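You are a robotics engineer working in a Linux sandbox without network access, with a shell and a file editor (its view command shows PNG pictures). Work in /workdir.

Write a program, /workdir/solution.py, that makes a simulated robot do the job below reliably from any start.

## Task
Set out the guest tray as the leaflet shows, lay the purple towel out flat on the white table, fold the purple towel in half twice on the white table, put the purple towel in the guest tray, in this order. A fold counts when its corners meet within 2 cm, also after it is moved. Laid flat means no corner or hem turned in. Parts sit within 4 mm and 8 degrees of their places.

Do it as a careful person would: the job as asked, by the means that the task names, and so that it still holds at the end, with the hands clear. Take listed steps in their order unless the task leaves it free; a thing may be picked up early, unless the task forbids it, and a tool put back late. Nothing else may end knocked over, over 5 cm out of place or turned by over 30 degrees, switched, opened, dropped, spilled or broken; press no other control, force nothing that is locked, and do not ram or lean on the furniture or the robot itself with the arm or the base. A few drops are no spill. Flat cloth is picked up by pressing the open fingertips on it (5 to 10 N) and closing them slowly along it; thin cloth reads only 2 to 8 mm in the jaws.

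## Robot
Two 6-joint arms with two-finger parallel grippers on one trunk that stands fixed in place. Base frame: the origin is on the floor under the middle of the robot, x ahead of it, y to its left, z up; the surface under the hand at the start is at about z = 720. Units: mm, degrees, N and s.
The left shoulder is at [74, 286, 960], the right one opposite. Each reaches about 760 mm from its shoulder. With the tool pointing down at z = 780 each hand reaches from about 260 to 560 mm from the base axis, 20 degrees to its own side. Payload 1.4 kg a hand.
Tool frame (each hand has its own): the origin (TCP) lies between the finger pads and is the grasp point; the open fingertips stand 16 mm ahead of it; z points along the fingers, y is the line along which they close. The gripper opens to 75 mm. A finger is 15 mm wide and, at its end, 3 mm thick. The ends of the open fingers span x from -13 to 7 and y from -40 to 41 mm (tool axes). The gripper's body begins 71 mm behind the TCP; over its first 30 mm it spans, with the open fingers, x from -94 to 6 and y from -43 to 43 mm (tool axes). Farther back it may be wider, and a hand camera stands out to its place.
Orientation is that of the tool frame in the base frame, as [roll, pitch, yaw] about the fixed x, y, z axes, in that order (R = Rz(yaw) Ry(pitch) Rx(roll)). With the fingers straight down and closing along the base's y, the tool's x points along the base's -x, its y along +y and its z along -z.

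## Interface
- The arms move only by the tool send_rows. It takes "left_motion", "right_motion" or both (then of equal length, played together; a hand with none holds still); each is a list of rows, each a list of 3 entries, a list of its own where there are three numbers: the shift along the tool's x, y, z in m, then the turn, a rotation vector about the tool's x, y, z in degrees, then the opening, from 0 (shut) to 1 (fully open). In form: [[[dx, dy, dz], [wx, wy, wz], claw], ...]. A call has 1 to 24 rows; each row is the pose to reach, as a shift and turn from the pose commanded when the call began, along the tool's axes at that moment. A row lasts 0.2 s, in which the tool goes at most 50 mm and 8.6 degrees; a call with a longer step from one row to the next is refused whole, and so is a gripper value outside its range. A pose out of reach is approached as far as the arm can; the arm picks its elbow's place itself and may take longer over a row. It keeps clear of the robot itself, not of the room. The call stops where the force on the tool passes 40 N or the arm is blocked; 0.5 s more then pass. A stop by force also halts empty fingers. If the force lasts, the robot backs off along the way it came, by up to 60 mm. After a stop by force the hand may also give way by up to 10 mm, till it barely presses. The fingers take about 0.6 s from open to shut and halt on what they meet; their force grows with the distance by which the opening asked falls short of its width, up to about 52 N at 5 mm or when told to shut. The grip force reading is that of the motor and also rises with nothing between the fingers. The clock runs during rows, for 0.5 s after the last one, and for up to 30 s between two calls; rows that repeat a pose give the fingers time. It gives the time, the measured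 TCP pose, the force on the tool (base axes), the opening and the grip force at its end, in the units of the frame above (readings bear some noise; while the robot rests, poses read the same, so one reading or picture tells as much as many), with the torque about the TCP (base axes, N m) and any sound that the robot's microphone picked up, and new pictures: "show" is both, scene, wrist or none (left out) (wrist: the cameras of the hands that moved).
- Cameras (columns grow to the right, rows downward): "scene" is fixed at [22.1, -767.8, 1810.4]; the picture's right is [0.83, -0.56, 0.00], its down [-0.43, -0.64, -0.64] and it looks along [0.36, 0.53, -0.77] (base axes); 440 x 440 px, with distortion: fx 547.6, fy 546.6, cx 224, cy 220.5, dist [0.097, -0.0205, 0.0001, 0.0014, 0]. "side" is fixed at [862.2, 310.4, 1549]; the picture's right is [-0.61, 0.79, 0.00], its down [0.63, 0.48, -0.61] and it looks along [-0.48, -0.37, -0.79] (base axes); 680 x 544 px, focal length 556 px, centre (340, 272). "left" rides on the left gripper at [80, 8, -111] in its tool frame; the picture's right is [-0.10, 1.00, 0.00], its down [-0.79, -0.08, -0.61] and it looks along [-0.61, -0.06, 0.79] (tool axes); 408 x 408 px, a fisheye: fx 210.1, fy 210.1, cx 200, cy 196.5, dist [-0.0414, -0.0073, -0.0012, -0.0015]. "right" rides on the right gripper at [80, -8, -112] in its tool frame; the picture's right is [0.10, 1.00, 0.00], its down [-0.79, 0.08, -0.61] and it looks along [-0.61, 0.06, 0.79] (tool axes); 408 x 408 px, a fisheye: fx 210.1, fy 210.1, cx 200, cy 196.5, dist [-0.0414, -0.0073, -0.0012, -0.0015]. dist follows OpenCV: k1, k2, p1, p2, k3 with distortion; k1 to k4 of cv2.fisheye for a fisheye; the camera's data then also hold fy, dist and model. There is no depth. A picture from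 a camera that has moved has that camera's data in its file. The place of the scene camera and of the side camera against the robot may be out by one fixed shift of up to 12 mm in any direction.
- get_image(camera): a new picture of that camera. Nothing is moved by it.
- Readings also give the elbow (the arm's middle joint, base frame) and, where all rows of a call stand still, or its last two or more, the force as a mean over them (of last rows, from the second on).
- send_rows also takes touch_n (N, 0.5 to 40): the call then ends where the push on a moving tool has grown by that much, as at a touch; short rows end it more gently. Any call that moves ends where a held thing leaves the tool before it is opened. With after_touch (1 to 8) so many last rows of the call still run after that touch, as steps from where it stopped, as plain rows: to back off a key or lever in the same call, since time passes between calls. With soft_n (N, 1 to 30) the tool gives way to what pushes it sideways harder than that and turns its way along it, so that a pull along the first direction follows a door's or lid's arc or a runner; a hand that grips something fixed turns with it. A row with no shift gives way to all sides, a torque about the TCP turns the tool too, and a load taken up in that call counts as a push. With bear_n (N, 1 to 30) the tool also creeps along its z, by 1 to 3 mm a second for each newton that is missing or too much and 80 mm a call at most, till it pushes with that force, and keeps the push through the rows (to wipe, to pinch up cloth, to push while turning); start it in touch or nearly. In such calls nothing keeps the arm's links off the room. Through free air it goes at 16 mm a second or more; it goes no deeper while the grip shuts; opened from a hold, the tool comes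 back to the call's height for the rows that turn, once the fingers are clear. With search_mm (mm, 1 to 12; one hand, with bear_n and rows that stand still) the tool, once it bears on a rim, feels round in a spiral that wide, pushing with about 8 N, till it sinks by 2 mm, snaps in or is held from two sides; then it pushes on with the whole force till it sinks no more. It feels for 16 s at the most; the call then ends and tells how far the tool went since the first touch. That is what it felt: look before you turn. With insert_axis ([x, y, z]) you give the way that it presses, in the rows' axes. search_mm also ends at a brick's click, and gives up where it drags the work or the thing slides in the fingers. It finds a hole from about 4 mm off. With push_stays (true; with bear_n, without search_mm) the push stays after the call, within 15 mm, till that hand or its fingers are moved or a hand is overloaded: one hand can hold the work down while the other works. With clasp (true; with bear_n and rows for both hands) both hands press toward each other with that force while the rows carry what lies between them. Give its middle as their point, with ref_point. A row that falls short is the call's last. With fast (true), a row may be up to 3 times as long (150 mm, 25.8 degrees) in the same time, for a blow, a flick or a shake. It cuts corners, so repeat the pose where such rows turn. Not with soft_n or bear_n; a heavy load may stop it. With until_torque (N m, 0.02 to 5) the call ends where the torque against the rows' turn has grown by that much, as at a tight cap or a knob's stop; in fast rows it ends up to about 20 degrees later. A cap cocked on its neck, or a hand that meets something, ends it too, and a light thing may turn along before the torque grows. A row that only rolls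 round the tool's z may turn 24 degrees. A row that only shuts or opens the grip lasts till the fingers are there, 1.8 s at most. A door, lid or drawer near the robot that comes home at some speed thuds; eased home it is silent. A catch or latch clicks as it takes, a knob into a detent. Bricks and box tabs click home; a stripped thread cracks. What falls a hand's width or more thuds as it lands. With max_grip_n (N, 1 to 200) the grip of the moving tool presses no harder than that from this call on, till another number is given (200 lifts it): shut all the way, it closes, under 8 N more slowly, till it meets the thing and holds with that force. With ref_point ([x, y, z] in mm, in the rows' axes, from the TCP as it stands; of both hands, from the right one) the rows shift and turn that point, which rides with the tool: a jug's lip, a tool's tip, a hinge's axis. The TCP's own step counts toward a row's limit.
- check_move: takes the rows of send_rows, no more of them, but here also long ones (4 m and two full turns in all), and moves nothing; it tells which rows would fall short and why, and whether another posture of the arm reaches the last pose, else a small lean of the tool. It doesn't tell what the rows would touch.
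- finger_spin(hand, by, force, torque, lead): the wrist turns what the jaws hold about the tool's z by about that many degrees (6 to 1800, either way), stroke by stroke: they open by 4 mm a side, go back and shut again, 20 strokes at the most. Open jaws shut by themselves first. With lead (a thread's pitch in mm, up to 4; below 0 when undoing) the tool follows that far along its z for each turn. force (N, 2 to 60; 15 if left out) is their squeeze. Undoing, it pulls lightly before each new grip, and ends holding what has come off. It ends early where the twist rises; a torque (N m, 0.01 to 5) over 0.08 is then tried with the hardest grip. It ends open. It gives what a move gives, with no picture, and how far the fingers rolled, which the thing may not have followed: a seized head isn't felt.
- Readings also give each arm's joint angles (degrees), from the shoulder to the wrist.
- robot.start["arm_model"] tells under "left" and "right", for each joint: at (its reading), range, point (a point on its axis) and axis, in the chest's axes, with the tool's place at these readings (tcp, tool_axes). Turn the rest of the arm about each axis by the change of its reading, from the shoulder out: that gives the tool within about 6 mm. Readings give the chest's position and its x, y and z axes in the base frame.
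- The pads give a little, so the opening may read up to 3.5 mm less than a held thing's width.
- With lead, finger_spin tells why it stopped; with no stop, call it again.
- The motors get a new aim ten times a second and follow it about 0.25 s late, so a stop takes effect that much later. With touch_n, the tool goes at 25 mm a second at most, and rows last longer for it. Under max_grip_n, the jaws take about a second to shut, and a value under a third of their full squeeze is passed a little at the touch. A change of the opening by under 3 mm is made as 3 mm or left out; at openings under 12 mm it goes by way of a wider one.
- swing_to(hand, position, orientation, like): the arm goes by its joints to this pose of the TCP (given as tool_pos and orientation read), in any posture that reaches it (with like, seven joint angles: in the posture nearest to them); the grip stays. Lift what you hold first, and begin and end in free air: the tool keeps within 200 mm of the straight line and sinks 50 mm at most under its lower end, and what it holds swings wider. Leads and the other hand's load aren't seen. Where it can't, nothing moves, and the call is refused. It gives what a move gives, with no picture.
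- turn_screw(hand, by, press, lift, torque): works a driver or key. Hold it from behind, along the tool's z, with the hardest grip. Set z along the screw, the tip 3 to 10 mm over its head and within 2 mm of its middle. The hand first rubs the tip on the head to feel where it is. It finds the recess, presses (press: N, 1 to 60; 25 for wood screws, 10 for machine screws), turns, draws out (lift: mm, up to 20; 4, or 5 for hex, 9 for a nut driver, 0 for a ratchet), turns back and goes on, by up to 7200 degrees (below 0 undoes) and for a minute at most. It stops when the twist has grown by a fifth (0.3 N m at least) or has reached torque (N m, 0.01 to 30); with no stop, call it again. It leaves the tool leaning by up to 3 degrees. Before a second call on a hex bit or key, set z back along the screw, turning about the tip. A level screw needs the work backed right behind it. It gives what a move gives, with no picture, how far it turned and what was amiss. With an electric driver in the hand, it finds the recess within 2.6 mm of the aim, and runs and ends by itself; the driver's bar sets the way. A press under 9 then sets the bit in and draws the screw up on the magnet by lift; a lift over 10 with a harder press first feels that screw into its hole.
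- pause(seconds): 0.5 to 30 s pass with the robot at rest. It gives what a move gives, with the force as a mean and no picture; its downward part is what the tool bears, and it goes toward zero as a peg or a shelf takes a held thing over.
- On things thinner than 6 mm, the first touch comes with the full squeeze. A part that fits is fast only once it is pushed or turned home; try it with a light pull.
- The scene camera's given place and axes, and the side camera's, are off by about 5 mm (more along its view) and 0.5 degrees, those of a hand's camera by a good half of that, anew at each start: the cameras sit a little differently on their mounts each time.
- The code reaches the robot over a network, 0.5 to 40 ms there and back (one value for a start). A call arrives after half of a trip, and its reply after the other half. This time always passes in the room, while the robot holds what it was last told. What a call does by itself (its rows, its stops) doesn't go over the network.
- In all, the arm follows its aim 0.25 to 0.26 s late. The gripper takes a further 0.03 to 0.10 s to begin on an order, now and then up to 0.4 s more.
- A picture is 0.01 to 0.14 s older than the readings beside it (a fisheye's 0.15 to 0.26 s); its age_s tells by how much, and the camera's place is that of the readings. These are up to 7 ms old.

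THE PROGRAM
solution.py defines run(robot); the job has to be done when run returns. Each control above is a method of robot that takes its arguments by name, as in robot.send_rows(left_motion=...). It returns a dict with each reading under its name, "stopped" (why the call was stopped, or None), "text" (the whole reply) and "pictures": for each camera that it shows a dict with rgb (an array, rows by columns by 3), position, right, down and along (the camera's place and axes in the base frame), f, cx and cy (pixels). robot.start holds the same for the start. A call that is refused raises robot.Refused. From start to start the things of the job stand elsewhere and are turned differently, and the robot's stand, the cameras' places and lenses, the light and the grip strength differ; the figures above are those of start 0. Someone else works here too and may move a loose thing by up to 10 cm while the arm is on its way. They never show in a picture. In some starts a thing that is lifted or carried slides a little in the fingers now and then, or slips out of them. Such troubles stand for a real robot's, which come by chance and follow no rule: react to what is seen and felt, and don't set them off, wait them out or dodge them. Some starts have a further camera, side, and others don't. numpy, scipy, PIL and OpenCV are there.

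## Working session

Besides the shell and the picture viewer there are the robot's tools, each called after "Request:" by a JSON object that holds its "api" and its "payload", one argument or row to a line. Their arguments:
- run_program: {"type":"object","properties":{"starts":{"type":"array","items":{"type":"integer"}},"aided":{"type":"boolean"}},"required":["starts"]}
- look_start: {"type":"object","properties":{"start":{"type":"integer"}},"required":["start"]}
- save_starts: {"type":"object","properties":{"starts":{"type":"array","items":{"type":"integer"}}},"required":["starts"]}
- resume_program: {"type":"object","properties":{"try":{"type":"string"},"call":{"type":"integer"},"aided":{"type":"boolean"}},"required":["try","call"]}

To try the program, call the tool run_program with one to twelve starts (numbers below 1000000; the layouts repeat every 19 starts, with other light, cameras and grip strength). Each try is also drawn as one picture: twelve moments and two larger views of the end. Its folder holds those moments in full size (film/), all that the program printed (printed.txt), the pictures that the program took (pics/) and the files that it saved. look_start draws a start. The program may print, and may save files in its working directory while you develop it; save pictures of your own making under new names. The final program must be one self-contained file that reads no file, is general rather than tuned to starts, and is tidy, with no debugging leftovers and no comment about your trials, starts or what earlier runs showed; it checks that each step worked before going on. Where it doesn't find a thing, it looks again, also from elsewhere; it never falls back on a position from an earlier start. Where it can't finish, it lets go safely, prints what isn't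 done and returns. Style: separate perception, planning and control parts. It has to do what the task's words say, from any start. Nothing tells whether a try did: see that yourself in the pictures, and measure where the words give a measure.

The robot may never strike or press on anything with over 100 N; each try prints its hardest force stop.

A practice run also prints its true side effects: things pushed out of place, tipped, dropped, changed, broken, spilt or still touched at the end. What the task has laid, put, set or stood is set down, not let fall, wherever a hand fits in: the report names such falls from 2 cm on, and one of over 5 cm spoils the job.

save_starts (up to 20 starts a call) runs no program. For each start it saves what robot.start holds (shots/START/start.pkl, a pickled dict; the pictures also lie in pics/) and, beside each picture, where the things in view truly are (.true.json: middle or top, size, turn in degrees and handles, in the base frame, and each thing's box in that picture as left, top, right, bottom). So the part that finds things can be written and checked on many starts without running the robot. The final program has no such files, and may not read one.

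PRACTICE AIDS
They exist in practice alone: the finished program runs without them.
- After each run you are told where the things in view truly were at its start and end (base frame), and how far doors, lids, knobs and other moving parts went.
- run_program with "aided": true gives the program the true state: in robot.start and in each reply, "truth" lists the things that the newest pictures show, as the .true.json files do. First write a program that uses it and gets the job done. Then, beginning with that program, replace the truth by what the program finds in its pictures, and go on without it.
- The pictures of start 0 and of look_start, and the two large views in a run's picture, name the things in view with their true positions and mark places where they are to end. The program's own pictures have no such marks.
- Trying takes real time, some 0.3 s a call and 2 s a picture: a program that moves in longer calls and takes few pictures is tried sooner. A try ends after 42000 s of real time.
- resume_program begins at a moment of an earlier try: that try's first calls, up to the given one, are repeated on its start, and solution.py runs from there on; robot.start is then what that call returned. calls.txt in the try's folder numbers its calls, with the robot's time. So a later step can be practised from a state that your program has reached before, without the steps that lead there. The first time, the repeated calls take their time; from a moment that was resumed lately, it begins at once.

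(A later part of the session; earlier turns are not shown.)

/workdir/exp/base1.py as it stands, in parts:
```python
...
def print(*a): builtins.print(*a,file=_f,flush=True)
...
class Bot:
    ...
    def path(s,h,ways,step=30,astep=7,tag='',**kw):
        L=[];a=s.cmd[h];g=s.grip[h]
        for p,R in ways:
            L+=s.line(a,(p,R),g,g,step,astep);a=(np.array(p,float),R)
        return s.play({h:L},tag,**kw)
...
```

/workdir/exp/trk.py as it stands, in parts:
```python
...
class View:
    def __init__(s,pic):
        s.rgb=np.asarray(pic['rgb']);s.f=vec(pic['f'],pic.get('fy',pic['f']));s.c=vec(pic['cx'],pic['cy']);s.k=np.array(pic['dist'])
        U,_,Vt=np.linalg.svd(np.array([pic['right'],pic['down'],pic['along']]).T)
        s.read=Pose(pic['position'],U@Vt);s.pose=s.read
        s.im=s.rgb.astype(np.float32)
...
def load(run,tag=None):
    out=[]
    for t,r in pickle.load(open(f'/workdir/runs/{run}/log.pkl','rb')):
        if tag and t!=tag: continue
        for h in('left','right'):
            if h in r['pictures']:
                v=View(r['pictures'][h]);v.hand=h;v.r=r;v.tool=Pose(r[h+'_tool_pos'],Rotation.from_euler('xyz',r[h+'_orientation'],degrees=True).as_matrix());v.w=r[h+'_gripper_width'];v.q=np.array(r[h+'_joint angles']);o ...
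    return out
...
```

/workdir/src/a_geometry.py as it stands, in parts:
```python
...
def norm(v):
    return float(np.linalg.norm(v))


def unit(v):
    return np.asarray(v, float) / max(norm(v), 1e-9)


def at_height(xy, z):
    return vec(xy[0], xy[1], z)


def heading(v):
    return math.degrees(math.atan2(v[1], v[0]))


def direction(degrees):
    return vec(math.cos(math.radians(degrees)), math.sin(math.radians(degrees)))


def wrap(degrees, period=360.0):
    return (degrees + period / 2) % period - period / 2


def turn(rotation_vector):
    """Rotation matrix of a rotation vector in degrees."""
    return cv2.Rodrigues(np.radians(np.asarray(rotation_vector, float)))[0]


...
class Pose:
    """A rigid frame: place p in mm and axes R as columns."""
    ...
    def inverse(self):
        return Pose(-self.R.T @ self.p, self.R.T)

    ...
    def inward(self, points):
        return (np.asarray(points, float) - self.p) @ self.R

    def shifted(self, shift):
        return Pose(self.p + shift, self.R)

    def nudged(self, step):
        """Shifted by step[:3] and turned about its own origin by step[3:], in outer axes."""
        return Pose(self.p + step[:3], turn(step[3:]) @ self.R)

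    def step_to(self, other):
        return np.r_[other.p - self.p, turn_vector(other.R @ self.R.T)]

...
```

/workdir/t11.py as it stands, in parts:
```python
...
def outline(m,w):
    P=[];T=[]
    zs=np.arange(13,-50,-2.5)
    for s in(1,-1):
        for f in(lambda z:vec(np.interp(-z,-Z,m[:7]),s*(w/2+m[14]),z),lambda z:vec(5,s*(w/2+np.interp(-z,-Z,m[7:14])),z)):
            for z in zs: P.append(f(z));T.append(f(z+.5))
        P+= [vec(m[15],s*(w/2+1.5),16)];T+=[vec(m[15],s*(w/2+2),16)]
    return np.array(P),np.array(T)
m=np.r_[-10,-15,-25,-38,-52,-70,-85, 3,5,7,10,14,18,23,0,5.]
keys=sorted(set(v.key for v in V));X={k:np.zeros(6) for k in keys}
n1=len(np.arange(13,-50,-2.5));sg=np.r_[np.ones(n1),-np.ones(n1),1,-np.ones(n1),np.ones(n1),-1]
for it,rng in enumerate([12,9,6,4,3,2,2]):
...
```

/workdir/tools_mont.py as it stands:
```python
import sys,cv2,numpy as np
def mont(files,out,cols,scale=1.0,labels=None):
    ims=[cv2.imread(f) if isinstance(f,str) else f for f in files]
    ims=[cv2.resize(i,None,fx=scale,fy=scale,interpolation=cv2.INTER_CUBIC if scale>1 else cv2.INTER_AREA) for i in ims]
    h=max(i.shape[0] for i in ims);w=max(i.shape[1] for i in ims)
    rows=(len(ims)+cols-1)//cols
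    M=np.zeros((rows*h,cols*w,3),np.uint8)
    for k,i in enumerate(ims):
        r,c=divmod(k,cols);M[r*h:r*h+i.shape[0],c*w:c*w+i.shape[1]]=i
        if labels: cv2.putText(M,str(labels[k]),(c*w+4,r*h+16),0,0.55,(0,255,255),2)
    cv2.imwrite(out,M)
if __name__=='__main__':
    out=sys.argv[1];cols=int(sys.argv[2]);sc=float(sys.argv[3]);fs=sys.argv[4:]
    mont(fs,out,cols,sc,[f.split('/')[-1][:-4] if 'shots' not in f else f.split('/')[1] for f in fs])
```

View /workdir/tmp/a.png

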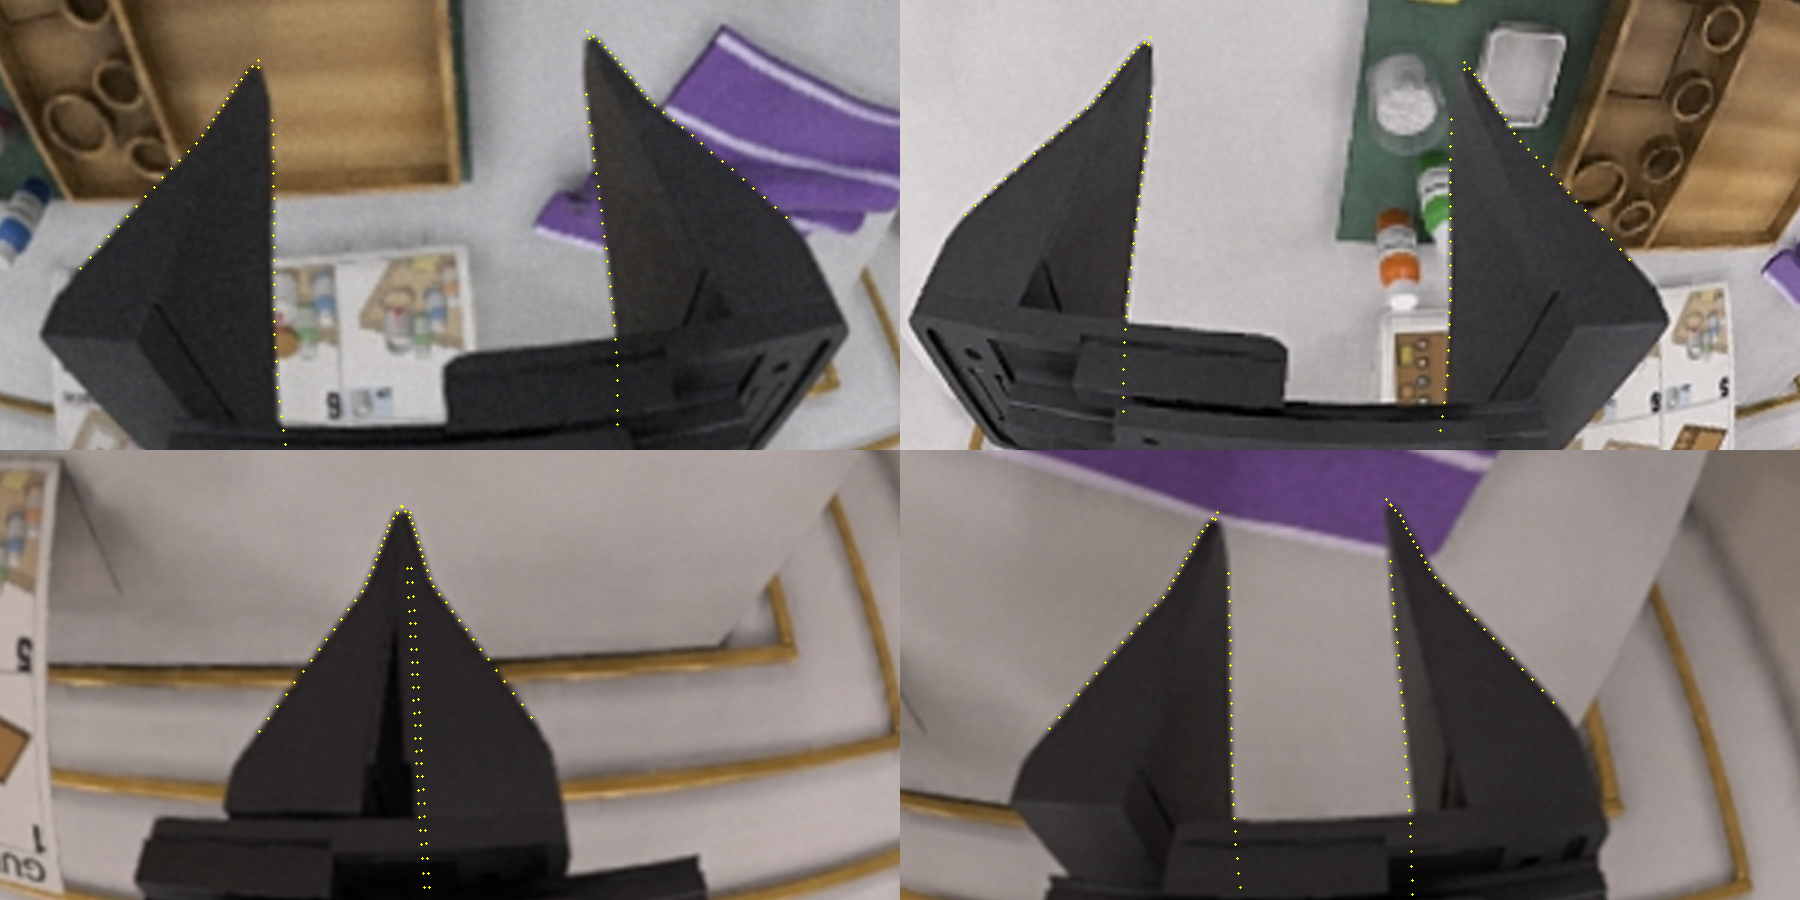

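```bash
cd /workdir && sed -i 's/lambda z:vec(5,s\*(w\/2+np.interp(-z,-Z,m\[7:14\])),z)/lambda z:vec(m[16],s*(w\/2+np.interp(-z,-Z,m[7:14])),z)/; s/23,0,5.\]/23,0,5.,6.]/; s/zs=np.arange(13,-50,-2.5)/zs=np.arange(11,-40,-2.5)/; s/n1=len(np.arange(13,-50,-2.5))/n1=len(np.arange(11,-40,-2.5))/' t11.py && python t11.py | tail -3
cat > t12.py <<'E'
import sys,json;sys.path.insert(0,'exp')
from trk import *
from tools_mont import mont
ims=[]
for k in range(19):
    s=pickle.load(open(f'shots/{k}/start.pkl','rb'))
    ims.append(np.hstack([s['pictures']['right']['rgb'][40:280,110:350,::-1],s['pictures']['left']['rgb'][40:280,0:400,::-1]]))
mont(ims,'tmp/a.png',3,1.0,list(range(19)))
E
python t12.py
```

```text
2 7295 0.25000000000001055 [ -7.06 -14.64 -21.64 -29.18 -36.26 -45.02 -85.    -0.16   2.28   3.99   6.15  11.09  16.12  23.     0.6    5.89   9.49]
2 7281 0.2500000000000097 [ -7.1  -14.48 -21.55 -29.11 -36.17 -44.96 -85.    -0.27   2.27   3.97   6.14  11.06  16.09  23.     0.59   5.85   9.48]
[ 0.   -0.29 -0.06 -0.09  0.02  0.03] [2.46 1.99 3.09 0.13 0.09 0.19]
```

View /workdir/tmp/a.png

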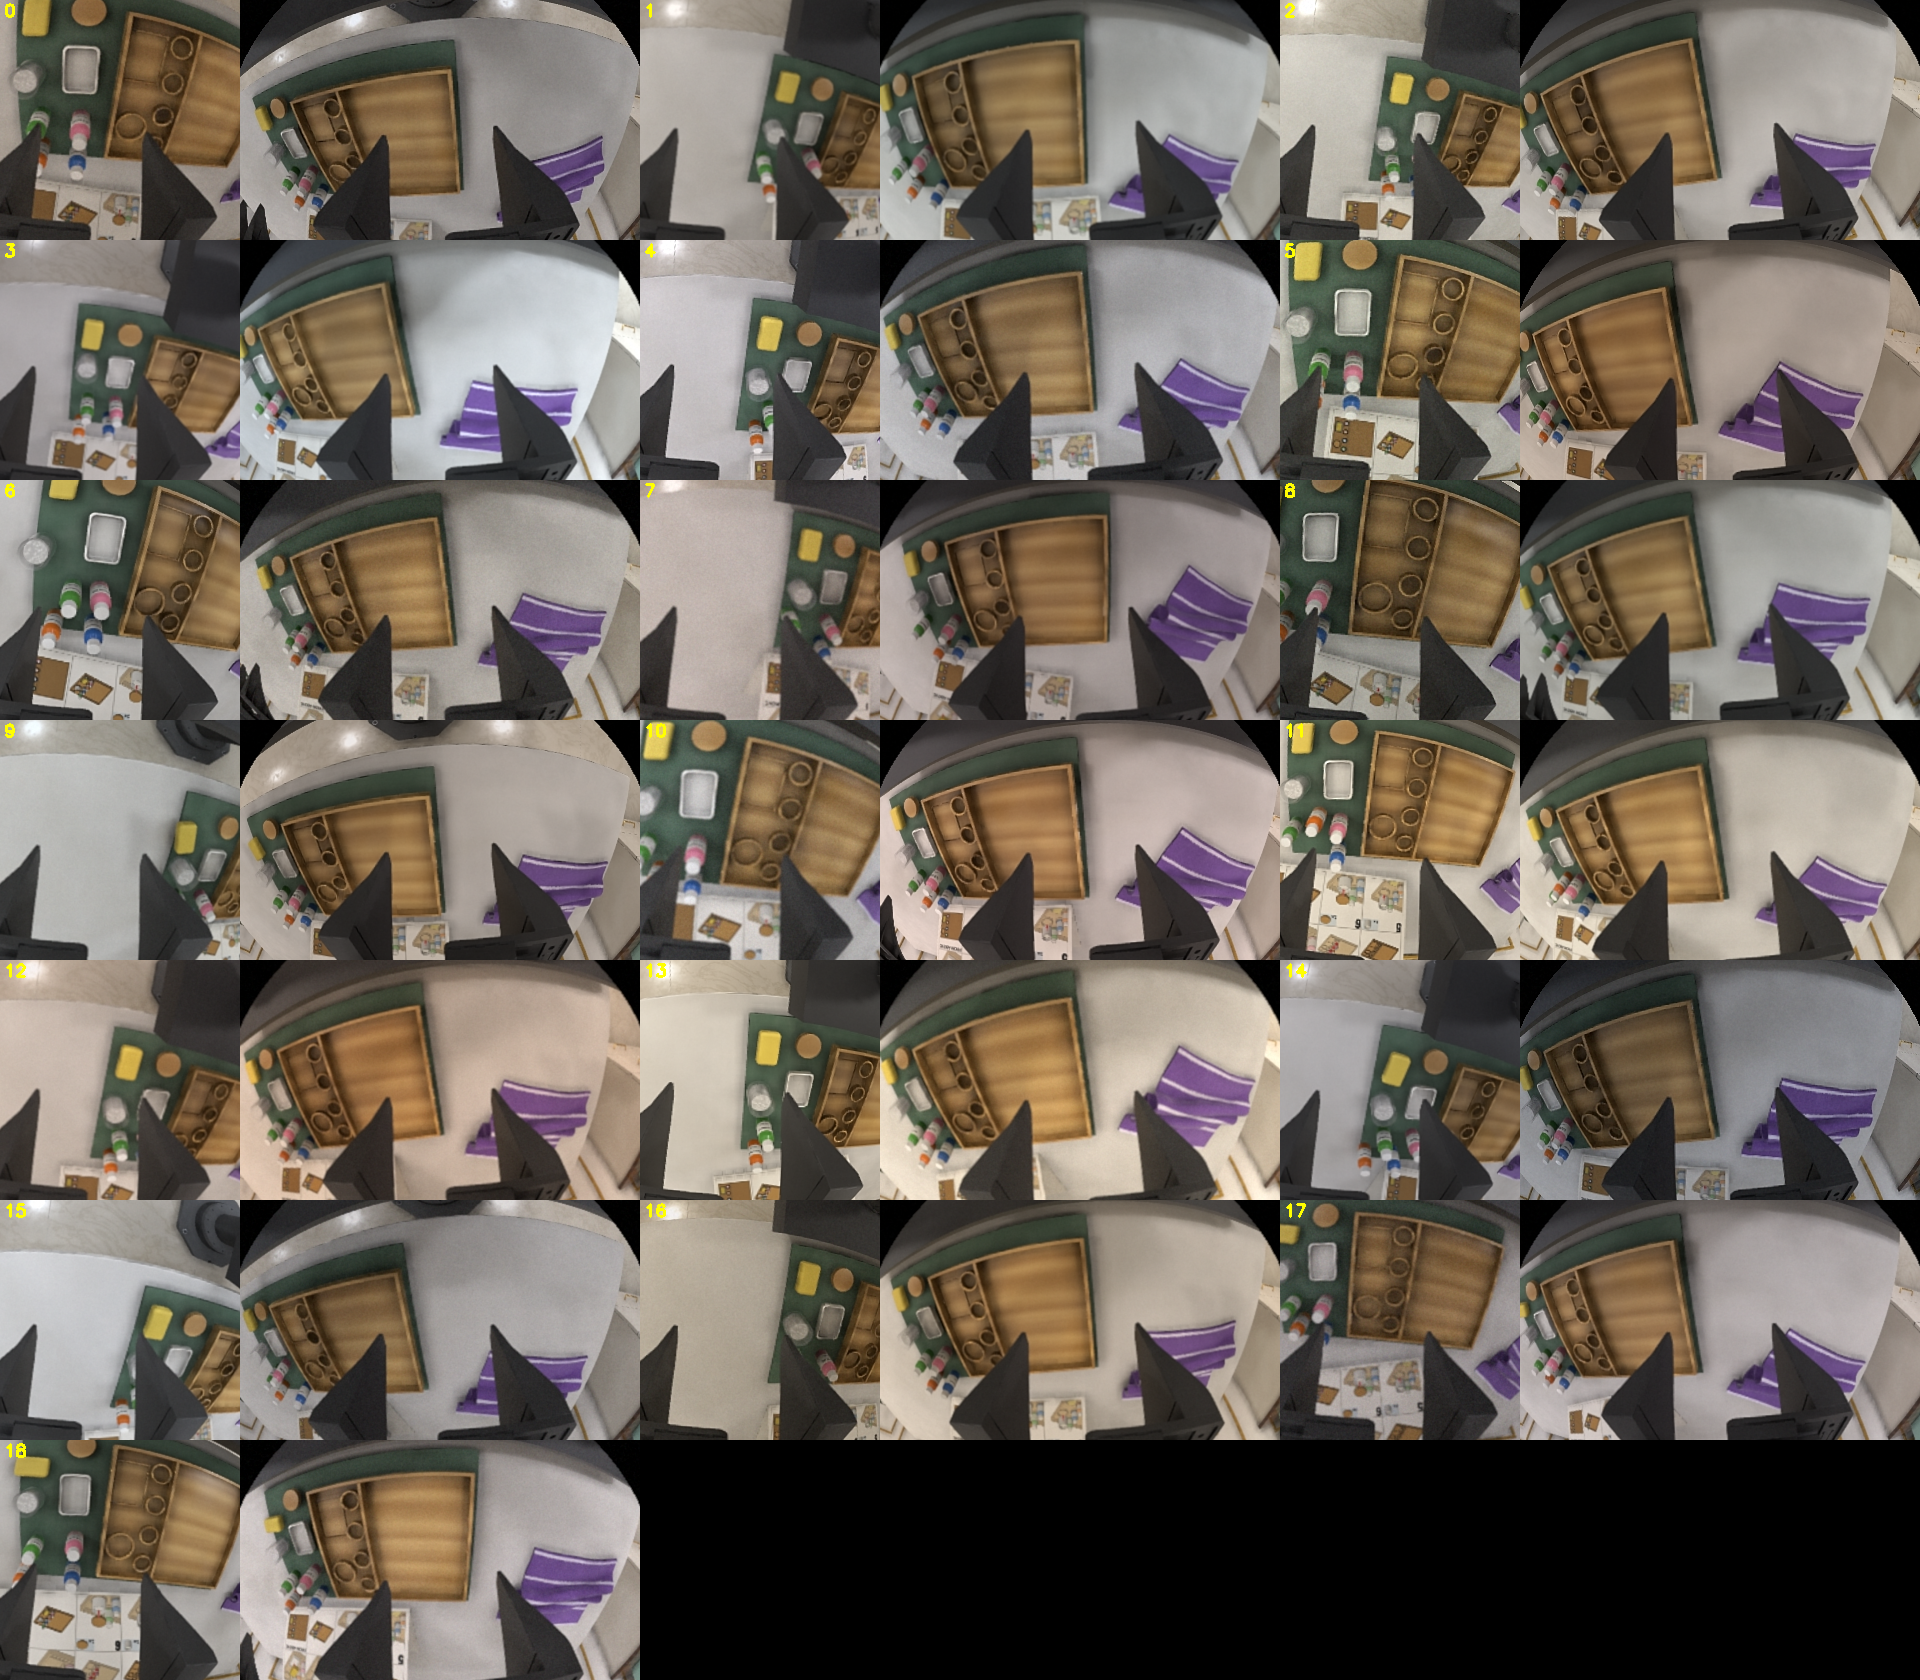

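```bash
cd /workdir && cat > src/b_shapes.py <<'E'


# =============================================================================
# Known shapes (mm). The world frame is the base frame, levelled on the tray.
# =============================================================================

TABLE = 720.0
BOARD = 728.0
TRAY_FLOOR = 734.0
TRAY_TOP = 754.0

# In the tray's frame: its middle is the origin, and the towel bay is on the +y side.
TRAY_HALF = vec(134.0, 153.0)
TRAY_WALL = 6.0
DIVIDER_Y = -36.1
BOTTLE_RINGS = [vec(x, -61.5) for x in (96.0, 32.0, -32.0, -96.0)]
JAR_RING = vec(63.8, -114.1)
DISH_FRAME = vec(-64.5, -113.0)
BAY = vec(0.0, 57.0)
BOARD_MIDDLE = vec(-10.3, -77.3)
BOARD_HALF = vec(165.0, 240.0)

# In the tool frame, with y counted from a finger's pad.
FULL_OPENING = 75.0
FINGERTIP = 16.0
FINGER_Z = vec(14.0, 6.0, -4.0, -16.0, -28.0, -40.0, -60.0)
FINGER_BACK_X = vec(-7.1, -14.5, -21.6, -29.1, -36.2, -45.0, -80.0)
FINGER_OUTER_Y = vec(-0.3, 2.3, 4.0, 6.1, 11.1, 16.1, 24.5)
FINGER_FRONT_X = 9.5
FINGER_END = vec(5.85, 1.5, FINGERTIP)
E
cat > src/c_camera.py <<'E'


# =============================================================================
# Perception: pictures and edges
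# =============================================================================

WHITE = 170.0


def sample(image, pixels):
    """Bilinear values of an image at an array of (column, row) pairs."""
    flat = pixels.reshape(-1, 2).astype(np.float32)
    padded = np.zeros((-(-len(flat) // 512) * 512 or 512, 2), np.float32)
    padded[:len(flat)] = flat
    values = cv2.remap(image, padded.reshape(-1, 512, 2), None, cv2.INTER_LINEAR, borderMode=cv2.BORDER_REPLICATE)
    return values.reshape((-1,) + image.shape[2:])[:len(flat)].reshape(pixels.shape[:-1] + image.shape[2:])


def camera_pose(picture):
    left, _, right = np.linalg.svd(np.array([picture["right"], picture["down"], picture["along"]], float).T)
    return Pose(picture["position"], left @ right)


class View:
    """A picture of a hand's fisheye camera, white-balanced on the table, with where it was taken from."""

    def __init__(self, picture, camera, mount, opening):
        self.focal = vec(picture["f"], picture.get("fy", picture["f"]))
        self.centre = vec(picture["cx"], picture["cy"])
        self.bend = np.array(picture["dist"], float)
        self.camera, self.mount, self.opening = camera, mount, opening
        raw = np.asarray(picture["rgb"], np.float32)
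        self.hidden = self._behind_gripper(raw.shape[:2])
        self.rgb = raw * (WHITE / self._table_colour(raw))
        self.grey = self.rgb.mean(axis=2)
        hsv = cv2.cvtColor(cv2.GaussianBlur(self.rgb, (0, 0), 0.8), cv2.COLOR_RGB2HSV)
        self.hue, self.saturation, self.value = cv2.split(hsv)

    @property
    def hand(self):
        return self.camera @ self.mount.inverse()

    def _distorted(self, angle):
        square = np.minimum(angle * angle, 2.0)
        return 1 + square * np.polyval(self.bend[::-1], square)

    def project(self, points, camera=None):
        local = (camera or self.camera).inward(points)
        off_axis = np.hypot(local[..., 0], local[..., 1]) + 1e-9
        angle = np.arctan2(off_axis, local[..., 2])
        return local[..., :2] * (angle * self._distorted(angle) / off_axis)[..., None] * self.focal + self.centre

    def sight(self, pixels):
        """World directions in which these pixels look."""
        flat = (np.asarray(pixels, float) - self.centre) / self.focal
        radius = np.linalg.norm(flat, axis=-1) + 1e-9
        angle = radius
        for _ in range(8):
            angle = radius / self._distorted(angle)
        local = np.concatenate([flat * (np.sin(angle) / radius)[..., None], np.cos(angle)[..., None]], axis=-1)
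        return local @ self.camera.R.T

    def on_plane(self, pixels, z):
        way = self.sight(pixels)
        return self.camera.p + way * ((z - self.camera.p[2]) / np.minimum(way[..., 2], -1e-3))[..., None]

    def shows(self, pixels):
        return sample(self.hidden, pixels) < 0.1

    def coloured(self, hue, width, saturation, value=30.0):
        near = np.abs(wrap(self.hue - hue)) < width
        return (near & (self.saturation > saturation) & (self.value > value)).astype(np.float32)

    def pale(self, value=95.0):
        return ((self.saturation < 0.2) & (self.value > value)).astype(np.float32)

    def unknown(self):
        """Pixels that show the robot itself, or nothing."""
        dark = ((self.value < 70) & (self.saturation < 0.22)).astype(np.uint8)
        return np.maximum(self.hidden, cv2.morphologyEx(dark, cv2.MORPH_OPEN, np.ones((5, 5))))

    def _behind_gripper(self, shape):
        rows, columns = np.indices(shape)
        mask = (np.hypot(columns - self.centre[0], rows - self.centre[1]) > 0.99 * self.focal[0]).astype(np.uint8)
        mask[int(self.project(vec(5.0, 0.0, -52.0), self.mount)[1]):] = 1
        for side in (1, -1):
            inner, outer, end = finger_outline(self.opening, side, FINGER_Z)
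            corners = self.project(np.vstack([end, outer, inner[::-1]]), self.mount)
            cv2.fillPoly(mask, [np.round(corners).astype(np.int32)], 1)
        return cv2.dilate(mask, np.ones((5, 5)), borderValue=1).astype(np.float32)

    def _table_colour(self, raw):
        rows, columns = np.indices(raw.shape[:2])[:, ::4, ::4]
        colours = raw[::4, ::4]
        top, low = colours.max(axis=2), colours.min(axis=2)
        downward = self.sight(np.stack([columns, rows], axis=-1))[..., 2] < -0.5
        table = downward & (self.hidden[::4, ::4] == 0) & (top > 95) & (top - low < 0.25 * top)
        return np.median(colours[table], axis=0) if table.sum() > 50 else np.full(3, WHITE, np.float32)


class Fit:
    """Fitted parameters, their information matrix, and how many of the edge points in sight agree."""

    def __init__(self, values, information, agreeing, in_sight):
        self.values, self.information = values, information
        self.agreeing = int(agreeing)
        self.share = agreeing / max(in_sight, 1)


def outward_normals(pixels, ahead):
    along = ahead - pixels
    along /= np.linalg.norm(along, axis=1)[:, None] + 1e-9
    return np.c_[along[:, 1], -along[:, 0]]


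def fit_edges(edges_at, spread, reaches, start=None):
    """Moves a model till its outline lies on edges in the picture.

    edges_at(values) gives (trace, normals, in_sight, rate): trace(values) are the outline's pixels, and
    rate(spots) tells how much each spot along each normal looks like that edge. The values are expected
    within `spread` of zero; `reaches` are the search lengths in pixels, round by round.
    """
    values = np.zeros(len(spread)) if start is None else np.array(start, float)
    prior = np.diag(1.0 / np.asarray(spread, float) ** 2)
    for reach in reaches:
        trace, normals, in_sight, rate = edges_at(values)
        pixels = trace(values)
        offsets = np.linspace(-reach, reach, 2 * min(int(4 * reach), 20) + 1)
        rating = rate(pixels[:, None] + normals[:, None] * offsets[None, :, None])
        if reach > 3:
            rating = rating * np.exp(-0.35 * (offsets / reach) ** 2)
        best = rating.argmax(axis=1)
        found = in_sight & (rating.max(axis=1) > 0) & (best > 0) & (best < len(offsets) - 1)
        slopes = np.stack([np.sum((trace(values + 0.1 * axis) - pixels) * normals, axis=1) / 0.1
                           for axis in np.eye(len(values))], axis=1)[found]
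        misses = offsets[best][found]
        step = np.zeros(len(values))
        for scale in (reach, reach / 2, reach / 4, reach / 4):
            weights = 1 / (1 + ((misses - slopes @ step) / scale) ** 2) ** 2
            information = slopes.T @ (slopes * weights[:, None])
            step = np.linalg.solve(information + prior, slopes.T @ (weights * misses) - prior @ values)
        values = values + step
    return Fit(values, information, np.sum(np.abs(misses - slopes @ step) < 0.8), in_sight.sum())


def finger_outline(opening, side, heights):
    """Inner edge, outer edge and end of one finger as its own camera sees it, in the tool frame."""
    pad, same = opening / 2, np.ones(len(heights))
    inner = np.c_[np.interp(-heights, -FINGER_Z, FINGER_BACK_X), same * side * (pad + 0.6), heights]
    outer = np.c_[same * FINGER_FRONT_X, side * (pad + np.interp(-heights, -FINGER_Z, FINGER_OUTER_Y)), heights]
    return inner, outer, (FINGER_END + vec(0, pad, 0)) * vec(1, side, 1)


def measure_mount(view, given):
    """Where the camera sits on its hand, from the outline of the open fingers; None if that isn't clear."""
    heights = np.arange(11.0, -40.0, -2.0)
    points, ahead = [], []
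    for side in (1, -1):
        inner, outer, end = finger_outline(view.opening, side, heights)
        inner_ahead = finger_outline(view.opening, side, heights + 0.5 * side)[0]
        outer_ahead = finger_outline(view.opening, side, heights - 0.5 * side)[1]
        points += [inner, outer, [end] * 4]
        ahead += [inner_ahead, outer_ahead, [end + vec(0, 0.5, 0)] * 4]
    points, ahead = np.vstack(points), np.vstack(ahead)

    def edges_at(values):
        normals = outward_normals(view.project(points, given.nudged(values)), view.project(ahead, given.nudged(values)))

        def rate(spots):
            step = sample(view.grey, spots + normals[:, None]) - sample(view.grey, spots - normals[:, None])
            finger = sample(view.value, spots - 2.5 * normals[:, None]) < 85
            return (step - 8) * finger

        return lambda v: view.project(points, given.nudged(v)), normals, np.ones(len(points), bool), rate

    fit = fit_edges(edges_at, vec(4, 4, 4, 0.3, 0.3, 0.3), (12, 8, 5, 3, 2, 2))
    return fit.values if fit.share > 0.6 else None
E
cat > src/d_tray.py <<'E'


# =============================================================================
# Perception: the tray
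# =============================================================================


def on_floor(xy, yaw=0.0, z=0.0):
    return Pose(at_height(xy, z), turn([0, 0, yaw]))


def bamboo(view):
    return view.coloured(33, 15, 0.36, 45)


def tray_ridges():
    """Points on the tops of the tray's walls and rings, with the way across and the half width there."""
    ridges = []
    x, y = TRAY_HALF - TRAY_WALL / 2
    for first, last in (((-x, -y), (-x, y)), ((x, -y), (x, y)), ((-x, -y), (x, -y)), ((-x, y), (x, y)),
                        ((-x, DIVIDER_Y), (x, DIVIDER_Y))):
        along = unit(np.subtract(last, first))
        for length in np.arange(8.0, norm(np.subtract(last, first)) - 6, 6.0):
            ridges.append([*(first + along * length), TRAY_TOP, along[1], -along[0], 0, TRAY_WALL / 2])
    for middle, radius, top in [(ring, 17.9, 748.0) for ring in BOTTLE_RINGS] + [(JAR_RING, 26.7, 746.2)]:
        for angle in range(0, 360, 12):
            ridges.append([*(middle + direction(angle) * radius), top, *direction(angle), 0, 1.5])
    ridges = np.array(ridges)
    return ridges[:, :3], ridges[:, 3:6], ridges[:, 6]


RIDGES = tray_ridges()


def fit_tray(view, tray, spread, reaches):
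    """The shift and turn of the camera that lays the tray's ridges on those in the picture."""
    points, across, half_widths = tray.outward(RIDGES[0]), RIDGES[1] @ tray.R.T, RIDGES[2]
    warmth = view.rgb[..., 0] - 0.7 * view.rgb[..., 2]
    wood = bamboo(view)

    def edges_at(values):
        camera = view.camera.nudged(values)
        pixels = view.project(points, camera)
        normals = outward_normals(pixels, view.project(points + np.cross(across, UP), camera))
        along = np.c_[-normals[:, 1], normals[:, 0]]
        scale = np.abs(np.sum((view.project(points + across, camera) - pixels) * normals, axis=1))
        half = np.maximum(half_widths * scale, 0.9)

        def rate(spots):
            def level(offset):
                return sum(sample(warmth, spots + (normals * offset[:, None] + along * k)[:, None]) for k in (-1, 0, 1)) / 3

            flanks = [np.maximum(level(side * (half - 0.8)) - level(side * (half + 0.9)) + 3, 0) for side in (1, -1)]
            ridge = 2 * np.sqrt(flanks[0] * flanks[1]) - 11
            return np.minimum(ridge, 55) * (sample(wood, spots) > 0.3) * view.shows(spots)

        return lambda v: view.project(points, view.camera.nudged(v)), normals, view.shows(pixels), rate

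    return fit_edges(edges_at, spread, reaches)


def search_tray(view, yaws=(0.0,)):
    """Rough pose of the tray: the best match of its shape in a map of what is bamboo; None if there is none."""
    cell = 6.0
    xs, ys = np.arange(0.0, 900.0, cell), np.arange(-750.0, 450.0, cell)
    grid = np.stack(np.meshgrid(xs, ys, [TRAY_TOP - 8], indexing="ij"), axis=-1)[:, :, 0]
    pixels = view.project(grid)
    evidence = (2 * sample(bamboo(view), pixels) - 1) * (1 - sample(view.unknown(), pixels))
    around = np.stack(np.meshgrid(*[np.arange(-40, 41) * cell] * 2, [0.0], indexing="ij"), axis=-1)[:, :, 0]
    best, pose = 0.3, None
    for yaw in yaws:
        outside = (np.abs(on_floor((0, 0), yaw).inward(around)[..., :2]) - TRAY_HALF).max(axis=-1)
        shape = np.where(outside < 0, 1.0, np.where(outside < 30, -1.0, 0.0)).astype(np.float32)
        match = cv2.filter2D(evidence, -1, shape / np.abs(shape).sum(), borderType=cv2.BORDER_CONSTANT)
        i, j = np.unravel_index(match.argmax(), match.shape)
        if match[i, j] > best:
            best, pose = match[i, j], on_floor((xs[i], ys[j]), yaw)
    return pose


def match_tray_area(view, tray):
    """The camera's pose that lays the tray's area on the bamboo in the picture, good to a few pixels."""
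    flat = np.stack(np.meshgrid(np.arange(-175.0, 180, 10), np.arange(-195.0, 200, 10)), axis=-1).reshape(-1, 2)
    inside = np.all(np.abs(flat) < TRAY_HALF + 2, axis=1)
    points = tray.outward(np.c_[flat, np.full(len(flat), TRAY_TOP - 4)])
    known = 1 - view.unknown()
    values = np.zeros(6)
    for blur in (8.0, 4.0, 2.0):
        wood = cv2.GaussianBlur(bamboo(view) * known, (0, 0), blur) / (cv2.GaussianBlur(known, (0, 0), blur) + 1e-3)
        seen = sample(known, view.project(points, view.camera.nudged(values))) > 0.9

        def misses(v):
            return np.r_[sample(wood, view.project(points[seen], view.camera.nudged(v))) - inside[seen],
                         v / vec(25, 25, 10, 5, 5, 5)]

        for _ in range(5):
            slopes = np.stack([(misses(values + e) - misses(values - e)) / (2 * e.sum())
                               for e in np.diag([2, 2, 2, 0.5, 0.5, 0.5])], axis=1)
            values = values - np.linalg.solve(slopes.T @ slopes, slopes.T @ misses(values))
    return view.camera.nudged(values)
E
cat > src/g_kinematics.py <<'E'


# =============================================================================
# The arm's model: kinematics, and how far the true hand is from the read one
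# =============================================================================


def read_pose(readings, side):
    axes = Rotation.from_euler("xyz", readings[side + "_orientation"], degrees=True).as_matrix()
    return Pose(readings[side + "_tool_pos"], axes)


class ArmModel:
    """An arm's chain with its errors: joint offsets, sag under its weight, and shifts at the base and the hand."""

    SPREAD = np.r_[[5.0], [3.0] * 5, [0.7] * 3, [15.0] * 3, [4.0] * 3, [1.0] * 3]
    USUAL = np.r_[np.zeros(6), 1.0, -1.3, 1.3, np.zeros(9)]
    UNEXPLAINED = np.diag(vec(0.6, 0.6, 0.6, 0.12, 0.12, 0.12) ** 2)

    def __init__(self, start, side):
        model = start["arm_model"][side]
        self.moving = [i for i, axis in enumerate(model["axis"]) if norm(axis) > 0.5]
        self.zero = np.array(model["at"])[self.moving]
        self.limits = np.array(model["range"])[self.moving]
        self.points = np.array(model["point"])[self.moving]
        self.axes = np.array([unit(model["axis"][i]) for i in self.moving])
        self.chest = Pose(start["chest position"], np.array(start["chest axes"]).T)
        self.tool = Pose(model["tcp"], Rotation.from_matrix(np.array(model["tool_axes"]).T).as_matrix())
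        self.errors = self.USUAL.copy()
        self.sightings = []

    @property
    def base(self):
        return self.chest.outward(self.points[0])

    def chain(self, joints):
        """The read pose of the hand, and a point on each joint's axis with that axis."""
        frame, points, axes = self.chest, [], []
        for point, axis, angle in zip(self.points, self.axes, joints - self.zero):
            points.append(frame.outward(point))
            axes.append(frame.R @ axis)
            rotation = turn(axis * angle)
            frame = frame @ Pose(point - rotation @ point, rotation)
        return frame @ self.tool, np.array(points), np.array(axes)

    def true_chain(self, joints, errors=None):
        errors = self.errors if errors is None else errors
        hand, points, axes = self.chain(joints)
        levers = np.array([points[4], points[4], hand.p]) - points[1:4]
        weight = (axes[1:4, 1] * levers[:, 0] - axes[1:4, 0] * levers[:, 1]) / 300.0
        hand, points, axes = self.chain(joints + errors[:6] + np.r_[0, weight * errors[6:9], 0, 0])
        return hand.shifted(errors[9:12]) @ Pose(errors[12:15], turn(errors[15:])), points + errors[9:12], axes

    def solve(self, target, joints, chain=None):
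        """Joint angles near the given ones that put the hand at the target; None if there are none."""
        for _ in range(25):
            hand, points, axes = (chain or self.true_chain)(joints)
            miss = hand.step_to(target)
            if norm(miss) < 0.03:
                return joints
            slopes = np.vstack([np.radians(np.cross(axes, hand.p - points)).T, axes.T])
            step = np.linalg.solve(slopes.T @ slopes + 1e-3 * np.eye(6), slopes.T @ miss)
            joints = joints + step * min(1.0, 25.0 / np.abs(step).max())
        return None

    def room(self, target):
        """Degrees that the tightest joint has left with the hand at the target; negative if out of reach."""
        outward = heading(target.p - self.base)
        sense = self.axes[0, 2]
        rest = self.zero[0] + sense * wrap(outward - heading(self.tool.p - self.points[0]))
        roll = self.zero[5] + np.sign(self.axes[5, 2]) * wrap(
            heading(target.R[:, 1]) - heading(self.tool.R[:, 1]) - sense * (rest - self.zero[0]))
        joints = self.solve(target, vec(rest, 35.0, 90.0, 45.0, 90.0, roll))
        if joints is None:
            return -1.0
        return float(min((joints - self.limits[:, 0]).min(), (self.limits[:, 1] - joints).min(), joints[2] - 25.0))

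    def joints_of(self, readings, side):
        """Joint angles that agree with the finer reading of the tool's pose."""
        rough = np.array(readings[side + "_joint angles"], float)[self.moving]
        fine = self.solve(read_pose(readings, side), rough, self.chain)
        return rough if fine is None else fine

    def learn(self, joints, mount, camera, information):
        """Takes in one measured camera pose and fits the errors to all that were measured."""
        covariance = 0.5 * np.linalg.inv(information + 1e-5 * np.eye(6)) + self.UNEXPLAINED
        weight = np.linalg.cholesky(np.linalg.inv(covariance)).T

        def miss(errors):
            return (self.true_chain(joints, errors)[0] @ mount).step_to(camera)

        steps = 0.05 * np.eye(len(self.errors))
        for _ in range(3):
            here = miss(self.errors)
            slopes = np.stack([(here - miss(self.errors + step)) / 0.05 for step in steps], axis=1)
            newest = (weight @ slopes, weight @ (here + slopes @ self.errors))
            rows = np.vstack([s[0] for s in self.sightings + [newest]] + [np.diag(1 / self.SPREAD)])
            sides = np.concatenate([s[1] for s in self.sightings + [newest]] + [self.USUAL / self.SPREAD])
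            self.errors = np.linalg.lstsq(rows, sides, rcond=None)[0]
        self.sightings.append(newest)
E
cat > build.py <<'E'
import glob,sys
def source(skip=()):
    return ''.join(open(f).read() for f in sorted(glob.glob('/workdir/src/*.py')) if not any(s in f for s in skip))
if __name__=='__main__':
    open('/workdir/lib.py','w').write(source())
    if len(sys.argv)>1: open('/workdir/solution.py','w').write(source()+('' if sys.argv[1]=='final' else '\n\n'+open('/workdir/exp/dev.py').read()+'\n\n'+open(sys.argv[1]).read()))
E
python build.py
cat > t13.py <<'E'
from lib import *
import pickle,json,time
np.set_printoptions(precision=1,suppress=True,linewidth=200)
m,X=pickle.load(open('tmp/finger.pkl','rb'))
for k in range(19):
    s=pickle.load(open(f'shots/{k}/start.pkl','rb'))
    T=[t for t in json.load(open(f'shots/{k}/pics/000_left.true.json'))['things'] if t['name']=='bamboo guest tray'][0]['centre']
    for h in('left','right'):
        t0=time.time();p=s['pictures'][h];cam=camera_pose(p);given=read_pose(s,h).inverse()@cam
        v=View(p,cam,given,s[h+'_gripper_width']);d=measure_mount(v,given)
        tray=search_tray(v)
        if tray is None: print(k,h,'no tray');continue
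        v.camera=match_tray_area(v,tray);f=fit_tray(v,tray,vec(30,30,30,5,5,5),(10,7,5,3,2,2))
        print(k,h[0],None if d is None else d-X[k,h],tray.p[:2]-T[:2],cam.step_to(v.camera),f.values,f.agreeing,round(f.share,2),round(time.time()-t0,2))
E
python t13.py
```

```text
0 l [ 0.3  1.4 -1.1  0.2  0.   0.6] [-3. 10.] [ -8.4 -12.6   1.7   1.9  -1.3   0.1] [ 3.2 20.4 -7.  -3.1  0.1 -0.2] 249 0.9 0.09
0 r [ 0.8 -1.1 -1.3  0.   0.1 -0.3] [-21.  -2.] [-28.1 -21.    8.7   0.2  -2.9   0.4] [  2.3  16.3 -11.2   0.2   0.   -0.9] 325 0.98 0.08
1 l [ 0.1  0.   0.1  0.  -0.1  0. ] [ -1. -26.] [ -9.9 -39.8  -4.4   5.2   0.2   4.1] [23.3 15.6  5.4 -2.4  3.2 -0.2] 312 0.93 0.08
1 r [ 0.1  0.1 -0.1 -0.  -0.   0. ] [ 11. -14.] [-15.2   7.5   9.4  -1.1  -1.2  -0.3] [ 29.4 -25.   -5.5   2.    2.4   1.9] 235 0.67 0.08
2 l [ 0.2  0.1 -1.1  0.2  0.  -0.1] [  5. -30.] [ -8.7 -40.4  -3.1   7.3  -2.   -0.7] [25.5 16.6  2.4 -2.4  3.2 -0.6] 309 0.9 0.08
2 r [ 0.9 -0.4 -1.7 -0.   0.1 -0.1] [ -1. -36.] [-26.7  -2.4   4.3  -0.9  -3.2  -0. ] [ 20.2 -35.4  -5.6   2.8   2.    1.3] 243 0.83 0.07
3 l [ 0. -0.  0.  0.  0. -0.] [-7. 10.] [-33.1 -19.    0.3   2.5  -4.5   1.7] [22.6 24.3 -5.2 -3.   2.5 -1.3] 318 0.91 0.07
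3 r [ 0.1  0.1 -0.3  0.  -0.   0. ] [-7. 10.] [-18.6  11.5   0.1  -2.3  -3.5   1.9] [ -1.5 -14.   -9.7   1.7  -0.1  -0.1] 180 0.82 0.07
4 l [ 0.1  0.1 -0.2  0.  -0.   0. ] [-13.   6.] [-31.3 -20.7  -1.6   2.7  -4.    0.9] [15.  19.7 -5.  -3.2  1.5 -0.2] 300 0.9 0.08
4 r [ 0.1  0.1 -0.   0.  -0.   0. ] [-19. -24.] [-38.6  12.3   3.1  -1.2  -3.4  -2.1] [ 18.1 -33.6  -6.1   2.7   1.9   1.3] 263 0.83 0.07
5 l [ 0.4  1.1  0.4  0.1 -0.1  0.4] [  5. -22.] [-11.9 -35.    2.4   5.5  -0.9   1.3] [23.  16.8 -1.7 -2.3  2.8 -0.1] 294 0.85 0.08
5 r [ 0.8 -1.3 -0.3  0.  -0.2 -0.7] [-31. -22.] [-63.3  -9.    5.   -0.7  -7.5  -1. ] [ 22.4 -23.2  -9.6   3.3   2.2   0.9] 315 0.95 0.07
6 l [ 0.1  0.1  0.   0.1 -0.1  0. ] [ 5. 24.] [-21.8  -7.5   3.6   2.   -3.   -1. ] [17.5 26.9 -7.3 -3.9  1.7 -0.1] 287 0.86 0.07
6 r [ 0.  -0.1  0.1  0.  -0.  -0.1] [17. -6.] [-13.   12.3   8.5  -2.3  -3.    1. ] [ 33.8 -26.1  -7.1   3.1   3.7   1.8] 330 0.93 0.07
7 l [ 0.3  0.5  0.1  0.  -0.   0.3] [ -1. -10.] [-13.3 -32.6  -5.8   3.   -2.    2.5] [11.  21.   0.3 -2.9  1.3  0. ] 278 0.84 0.08
7 r [ 0.4 -0.5  0.2  0.1 -0.1 -0.3] [-43. -10.] [-43.1  20.7   7.7  -1.   -1.6  -5.3] [  0.1 -33.7 -13.1   2.5   0.1   1.1] 262 0.73 0.08
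8 l [ 0.1  0.1 -0.3  0.  -0.   0. ] [ -1. -18.] [-21.3 -31.4  -0.3   5.5  -4.   -1. ] [21.5 17.4  0.4 -2.6  2.8 -0. ] 297 0.85 0.08
8 r [ 0.1 -0.1  0.  -0.1 -0.   0. ] [17.  6.] [-0.5 20.   6.5 -2.4 -0.2  0.7] [ 25.9 -16.8  -2.7   2.5   3.3   0.5] 353 0.98 0.08
9 l [-0.   0.1 -0.2  0.1  0.   0. ] [-17.  -4.] [-20.2 -20.8   4.8   2.1  -1.5   1.7] [ 0.5 13.1 -2.1 -2.   0.2  0.3] 270 0.9 0.08
9 r [ 0.  -0.1 -0.2 -0.   0.  -0. ] [-23. -40.] [-23.9  -6.9  10.2  -0.3  -1.3  -1.4] [  3.3 -37.5 -10.    2.5   1.3   0.7] 243 0.68 0.08
10 l [ 0.   0.  -0.1  0.  -0.  -0. ] [-7. 38.] [-37.4   5.3   4.1  -0.3  -4.1   1.7] [17.8 23.  -7.  -3.3  1.6 -0.6] 295 0.88 0.08
10 r [ 0.1 -0.1 -0.1  0.  -0.1 -0.1] [  5. -28.] [-19.4 -14.2   8.7  -0.4  -2.6   2.7] [ 26.1 -24.2  -6.4   3.4   3.    0.9] 306 0.92 0.07
11 l [ 0.1  0.   0.2  0.  -0.  -0. ] [-1. 36.] [-23.5   9.4   3.8   0.2  -2.8  -1.5] [ 11.7  23.6 -11.8  -3.7   0.9  -0.1] 273 0.84 0.07
11 r [ 0.1  0.1 -0.1 -0.  -0.   0.1] [-13.  -6.] [-37.   12.8   1.2  -1.4  -4.5  -0.2] [ 20.4 -20.1  -8.1   2.7   1.9   0.3] 346 0.95 0.07
12 l [ 0.1  0.1 -0.   0.  -0.1  0. ] [ 17. -30.] [ -7.9 -38.   -2.5   6.5  -1.8  -0.7] [32.6 19.5 10.4 -2.4  4.4 -0.5] 285 0.86 0.08
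12 r [ 0.  -0.  -0.1 -0.1 -0.   0. ] [ 17. -12.] [-24.1  22.9   1.6  -1.6  -1.9  -1.5] [ 41.  -42.7  -2.    2.6   2.5   3.7] 188 0.69 0.07
13 l [ 0.1  0.1  0.   0.  -0.1  0. ] [11. -6.] [ -6.3 -27.   -0.8   5.2  -2.4  -2. ] [14.8 20.9 -3.7 -3.4  1.7  0. ] 281 0.88 0.07
13 r [ 0.1  0.1  0.   0.1 -0.  -0. ] [-43.  -6.] [-43.4  30.6   6.7  -1.4  -1.7  -4.7] [ 10.2 -28.1 -15.9   3.2   1.3   0.4] 292 0.85 0.07
14 l [ 0.1  0.  -0.3  0.  -0.  -0. ] [  5. -12.] [-15.3 -28.9  -3.4   4.6  -3.2  -0.2] [20.8 16.4 -0.1 -2.5  2.6 -0.6] 313 0.91 0.07
14 r [-0.  -0.1  0.2  0.  -0.  -0.1] [ 23. -60.] [  5.4 -37.4   7.    0.9  -0.7   2.8] [ 22.6 -28.6 -10.9   3.    2.2   1.3] 189 0.81 0.07
15 l [ 0.1  0.1  0.2  0.  -0.1  0. ] [-9. 14.] [-22.7  -9.4  -1.8   0.5  -3.    1.1] [11.5 21.7 -3.5 -2.5  1.4 -1. ] 289 0.88 0.08
15 r [ 0.1  0.1 -0.1 -0.   0.   0. ] [-33. -10.] [-16.6   6.4  -1.   -1.1  -0.6   4. ] [-23.2 -26.5  -1.2   1.3  -1.5  -1.7] 173 0.73 0.07
16 l [ 0.   0.   0.1  0.1 -0.  -0. ] [-7. -4.] [-16.5 -30.6  -4.2   5.1  -2.9  -0. ] [12.9 24.2 -3.2 -3.5  1.5  0.1] 296 0.9 0.07
16 r [ 0.1 -0.1 -0.1 -0.  -0.  -0. ] [-13. -10.] [-35.6  22.7  11.9  -1.3  -0.6  -4.1] [ 27.7 -30.9 -12.9   2.7   2.1   1.7] 295 0.8 0.07
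17 l [ 0.1  0.  -0.1  0.  -0.  -0. ] [-25.   2.] [-53.7 -24.5   3.6   2.6  -4.8   2.5] [22.6 20.8 -1.9 -2.8  2.8 -0.7] 322 0.92 0.07
17 r [-0.1 -0.1  0.2 -0.1  0.   0. ] [-1. 14.] [-24.   23.4   1.7  -2.8  -3.1  -1. ] [ 23.7 -10.    4.4   1.1   2.7   0.3] 349 0.96 0.08
18 l [ 0.2  0.   0.2  0.  -0.1 -0. ] [-13.  20.] [-34.2 -17.6  -8.2   0.4  -4.    5.2] [13.2 20.8 -3.1 -3.1  1.3  0.2] 294 0.86 0.08
18 r [ 0.1 -0.1 -0.3 -0.1 -0.  -0. ] [5. 2.] [-24.7  26.1   5.7  -2.7  -3.2  -0.7] [ 30.8 -26.8  -7.6   3.3   3.2   0.7] 324 0.9 0.08
```

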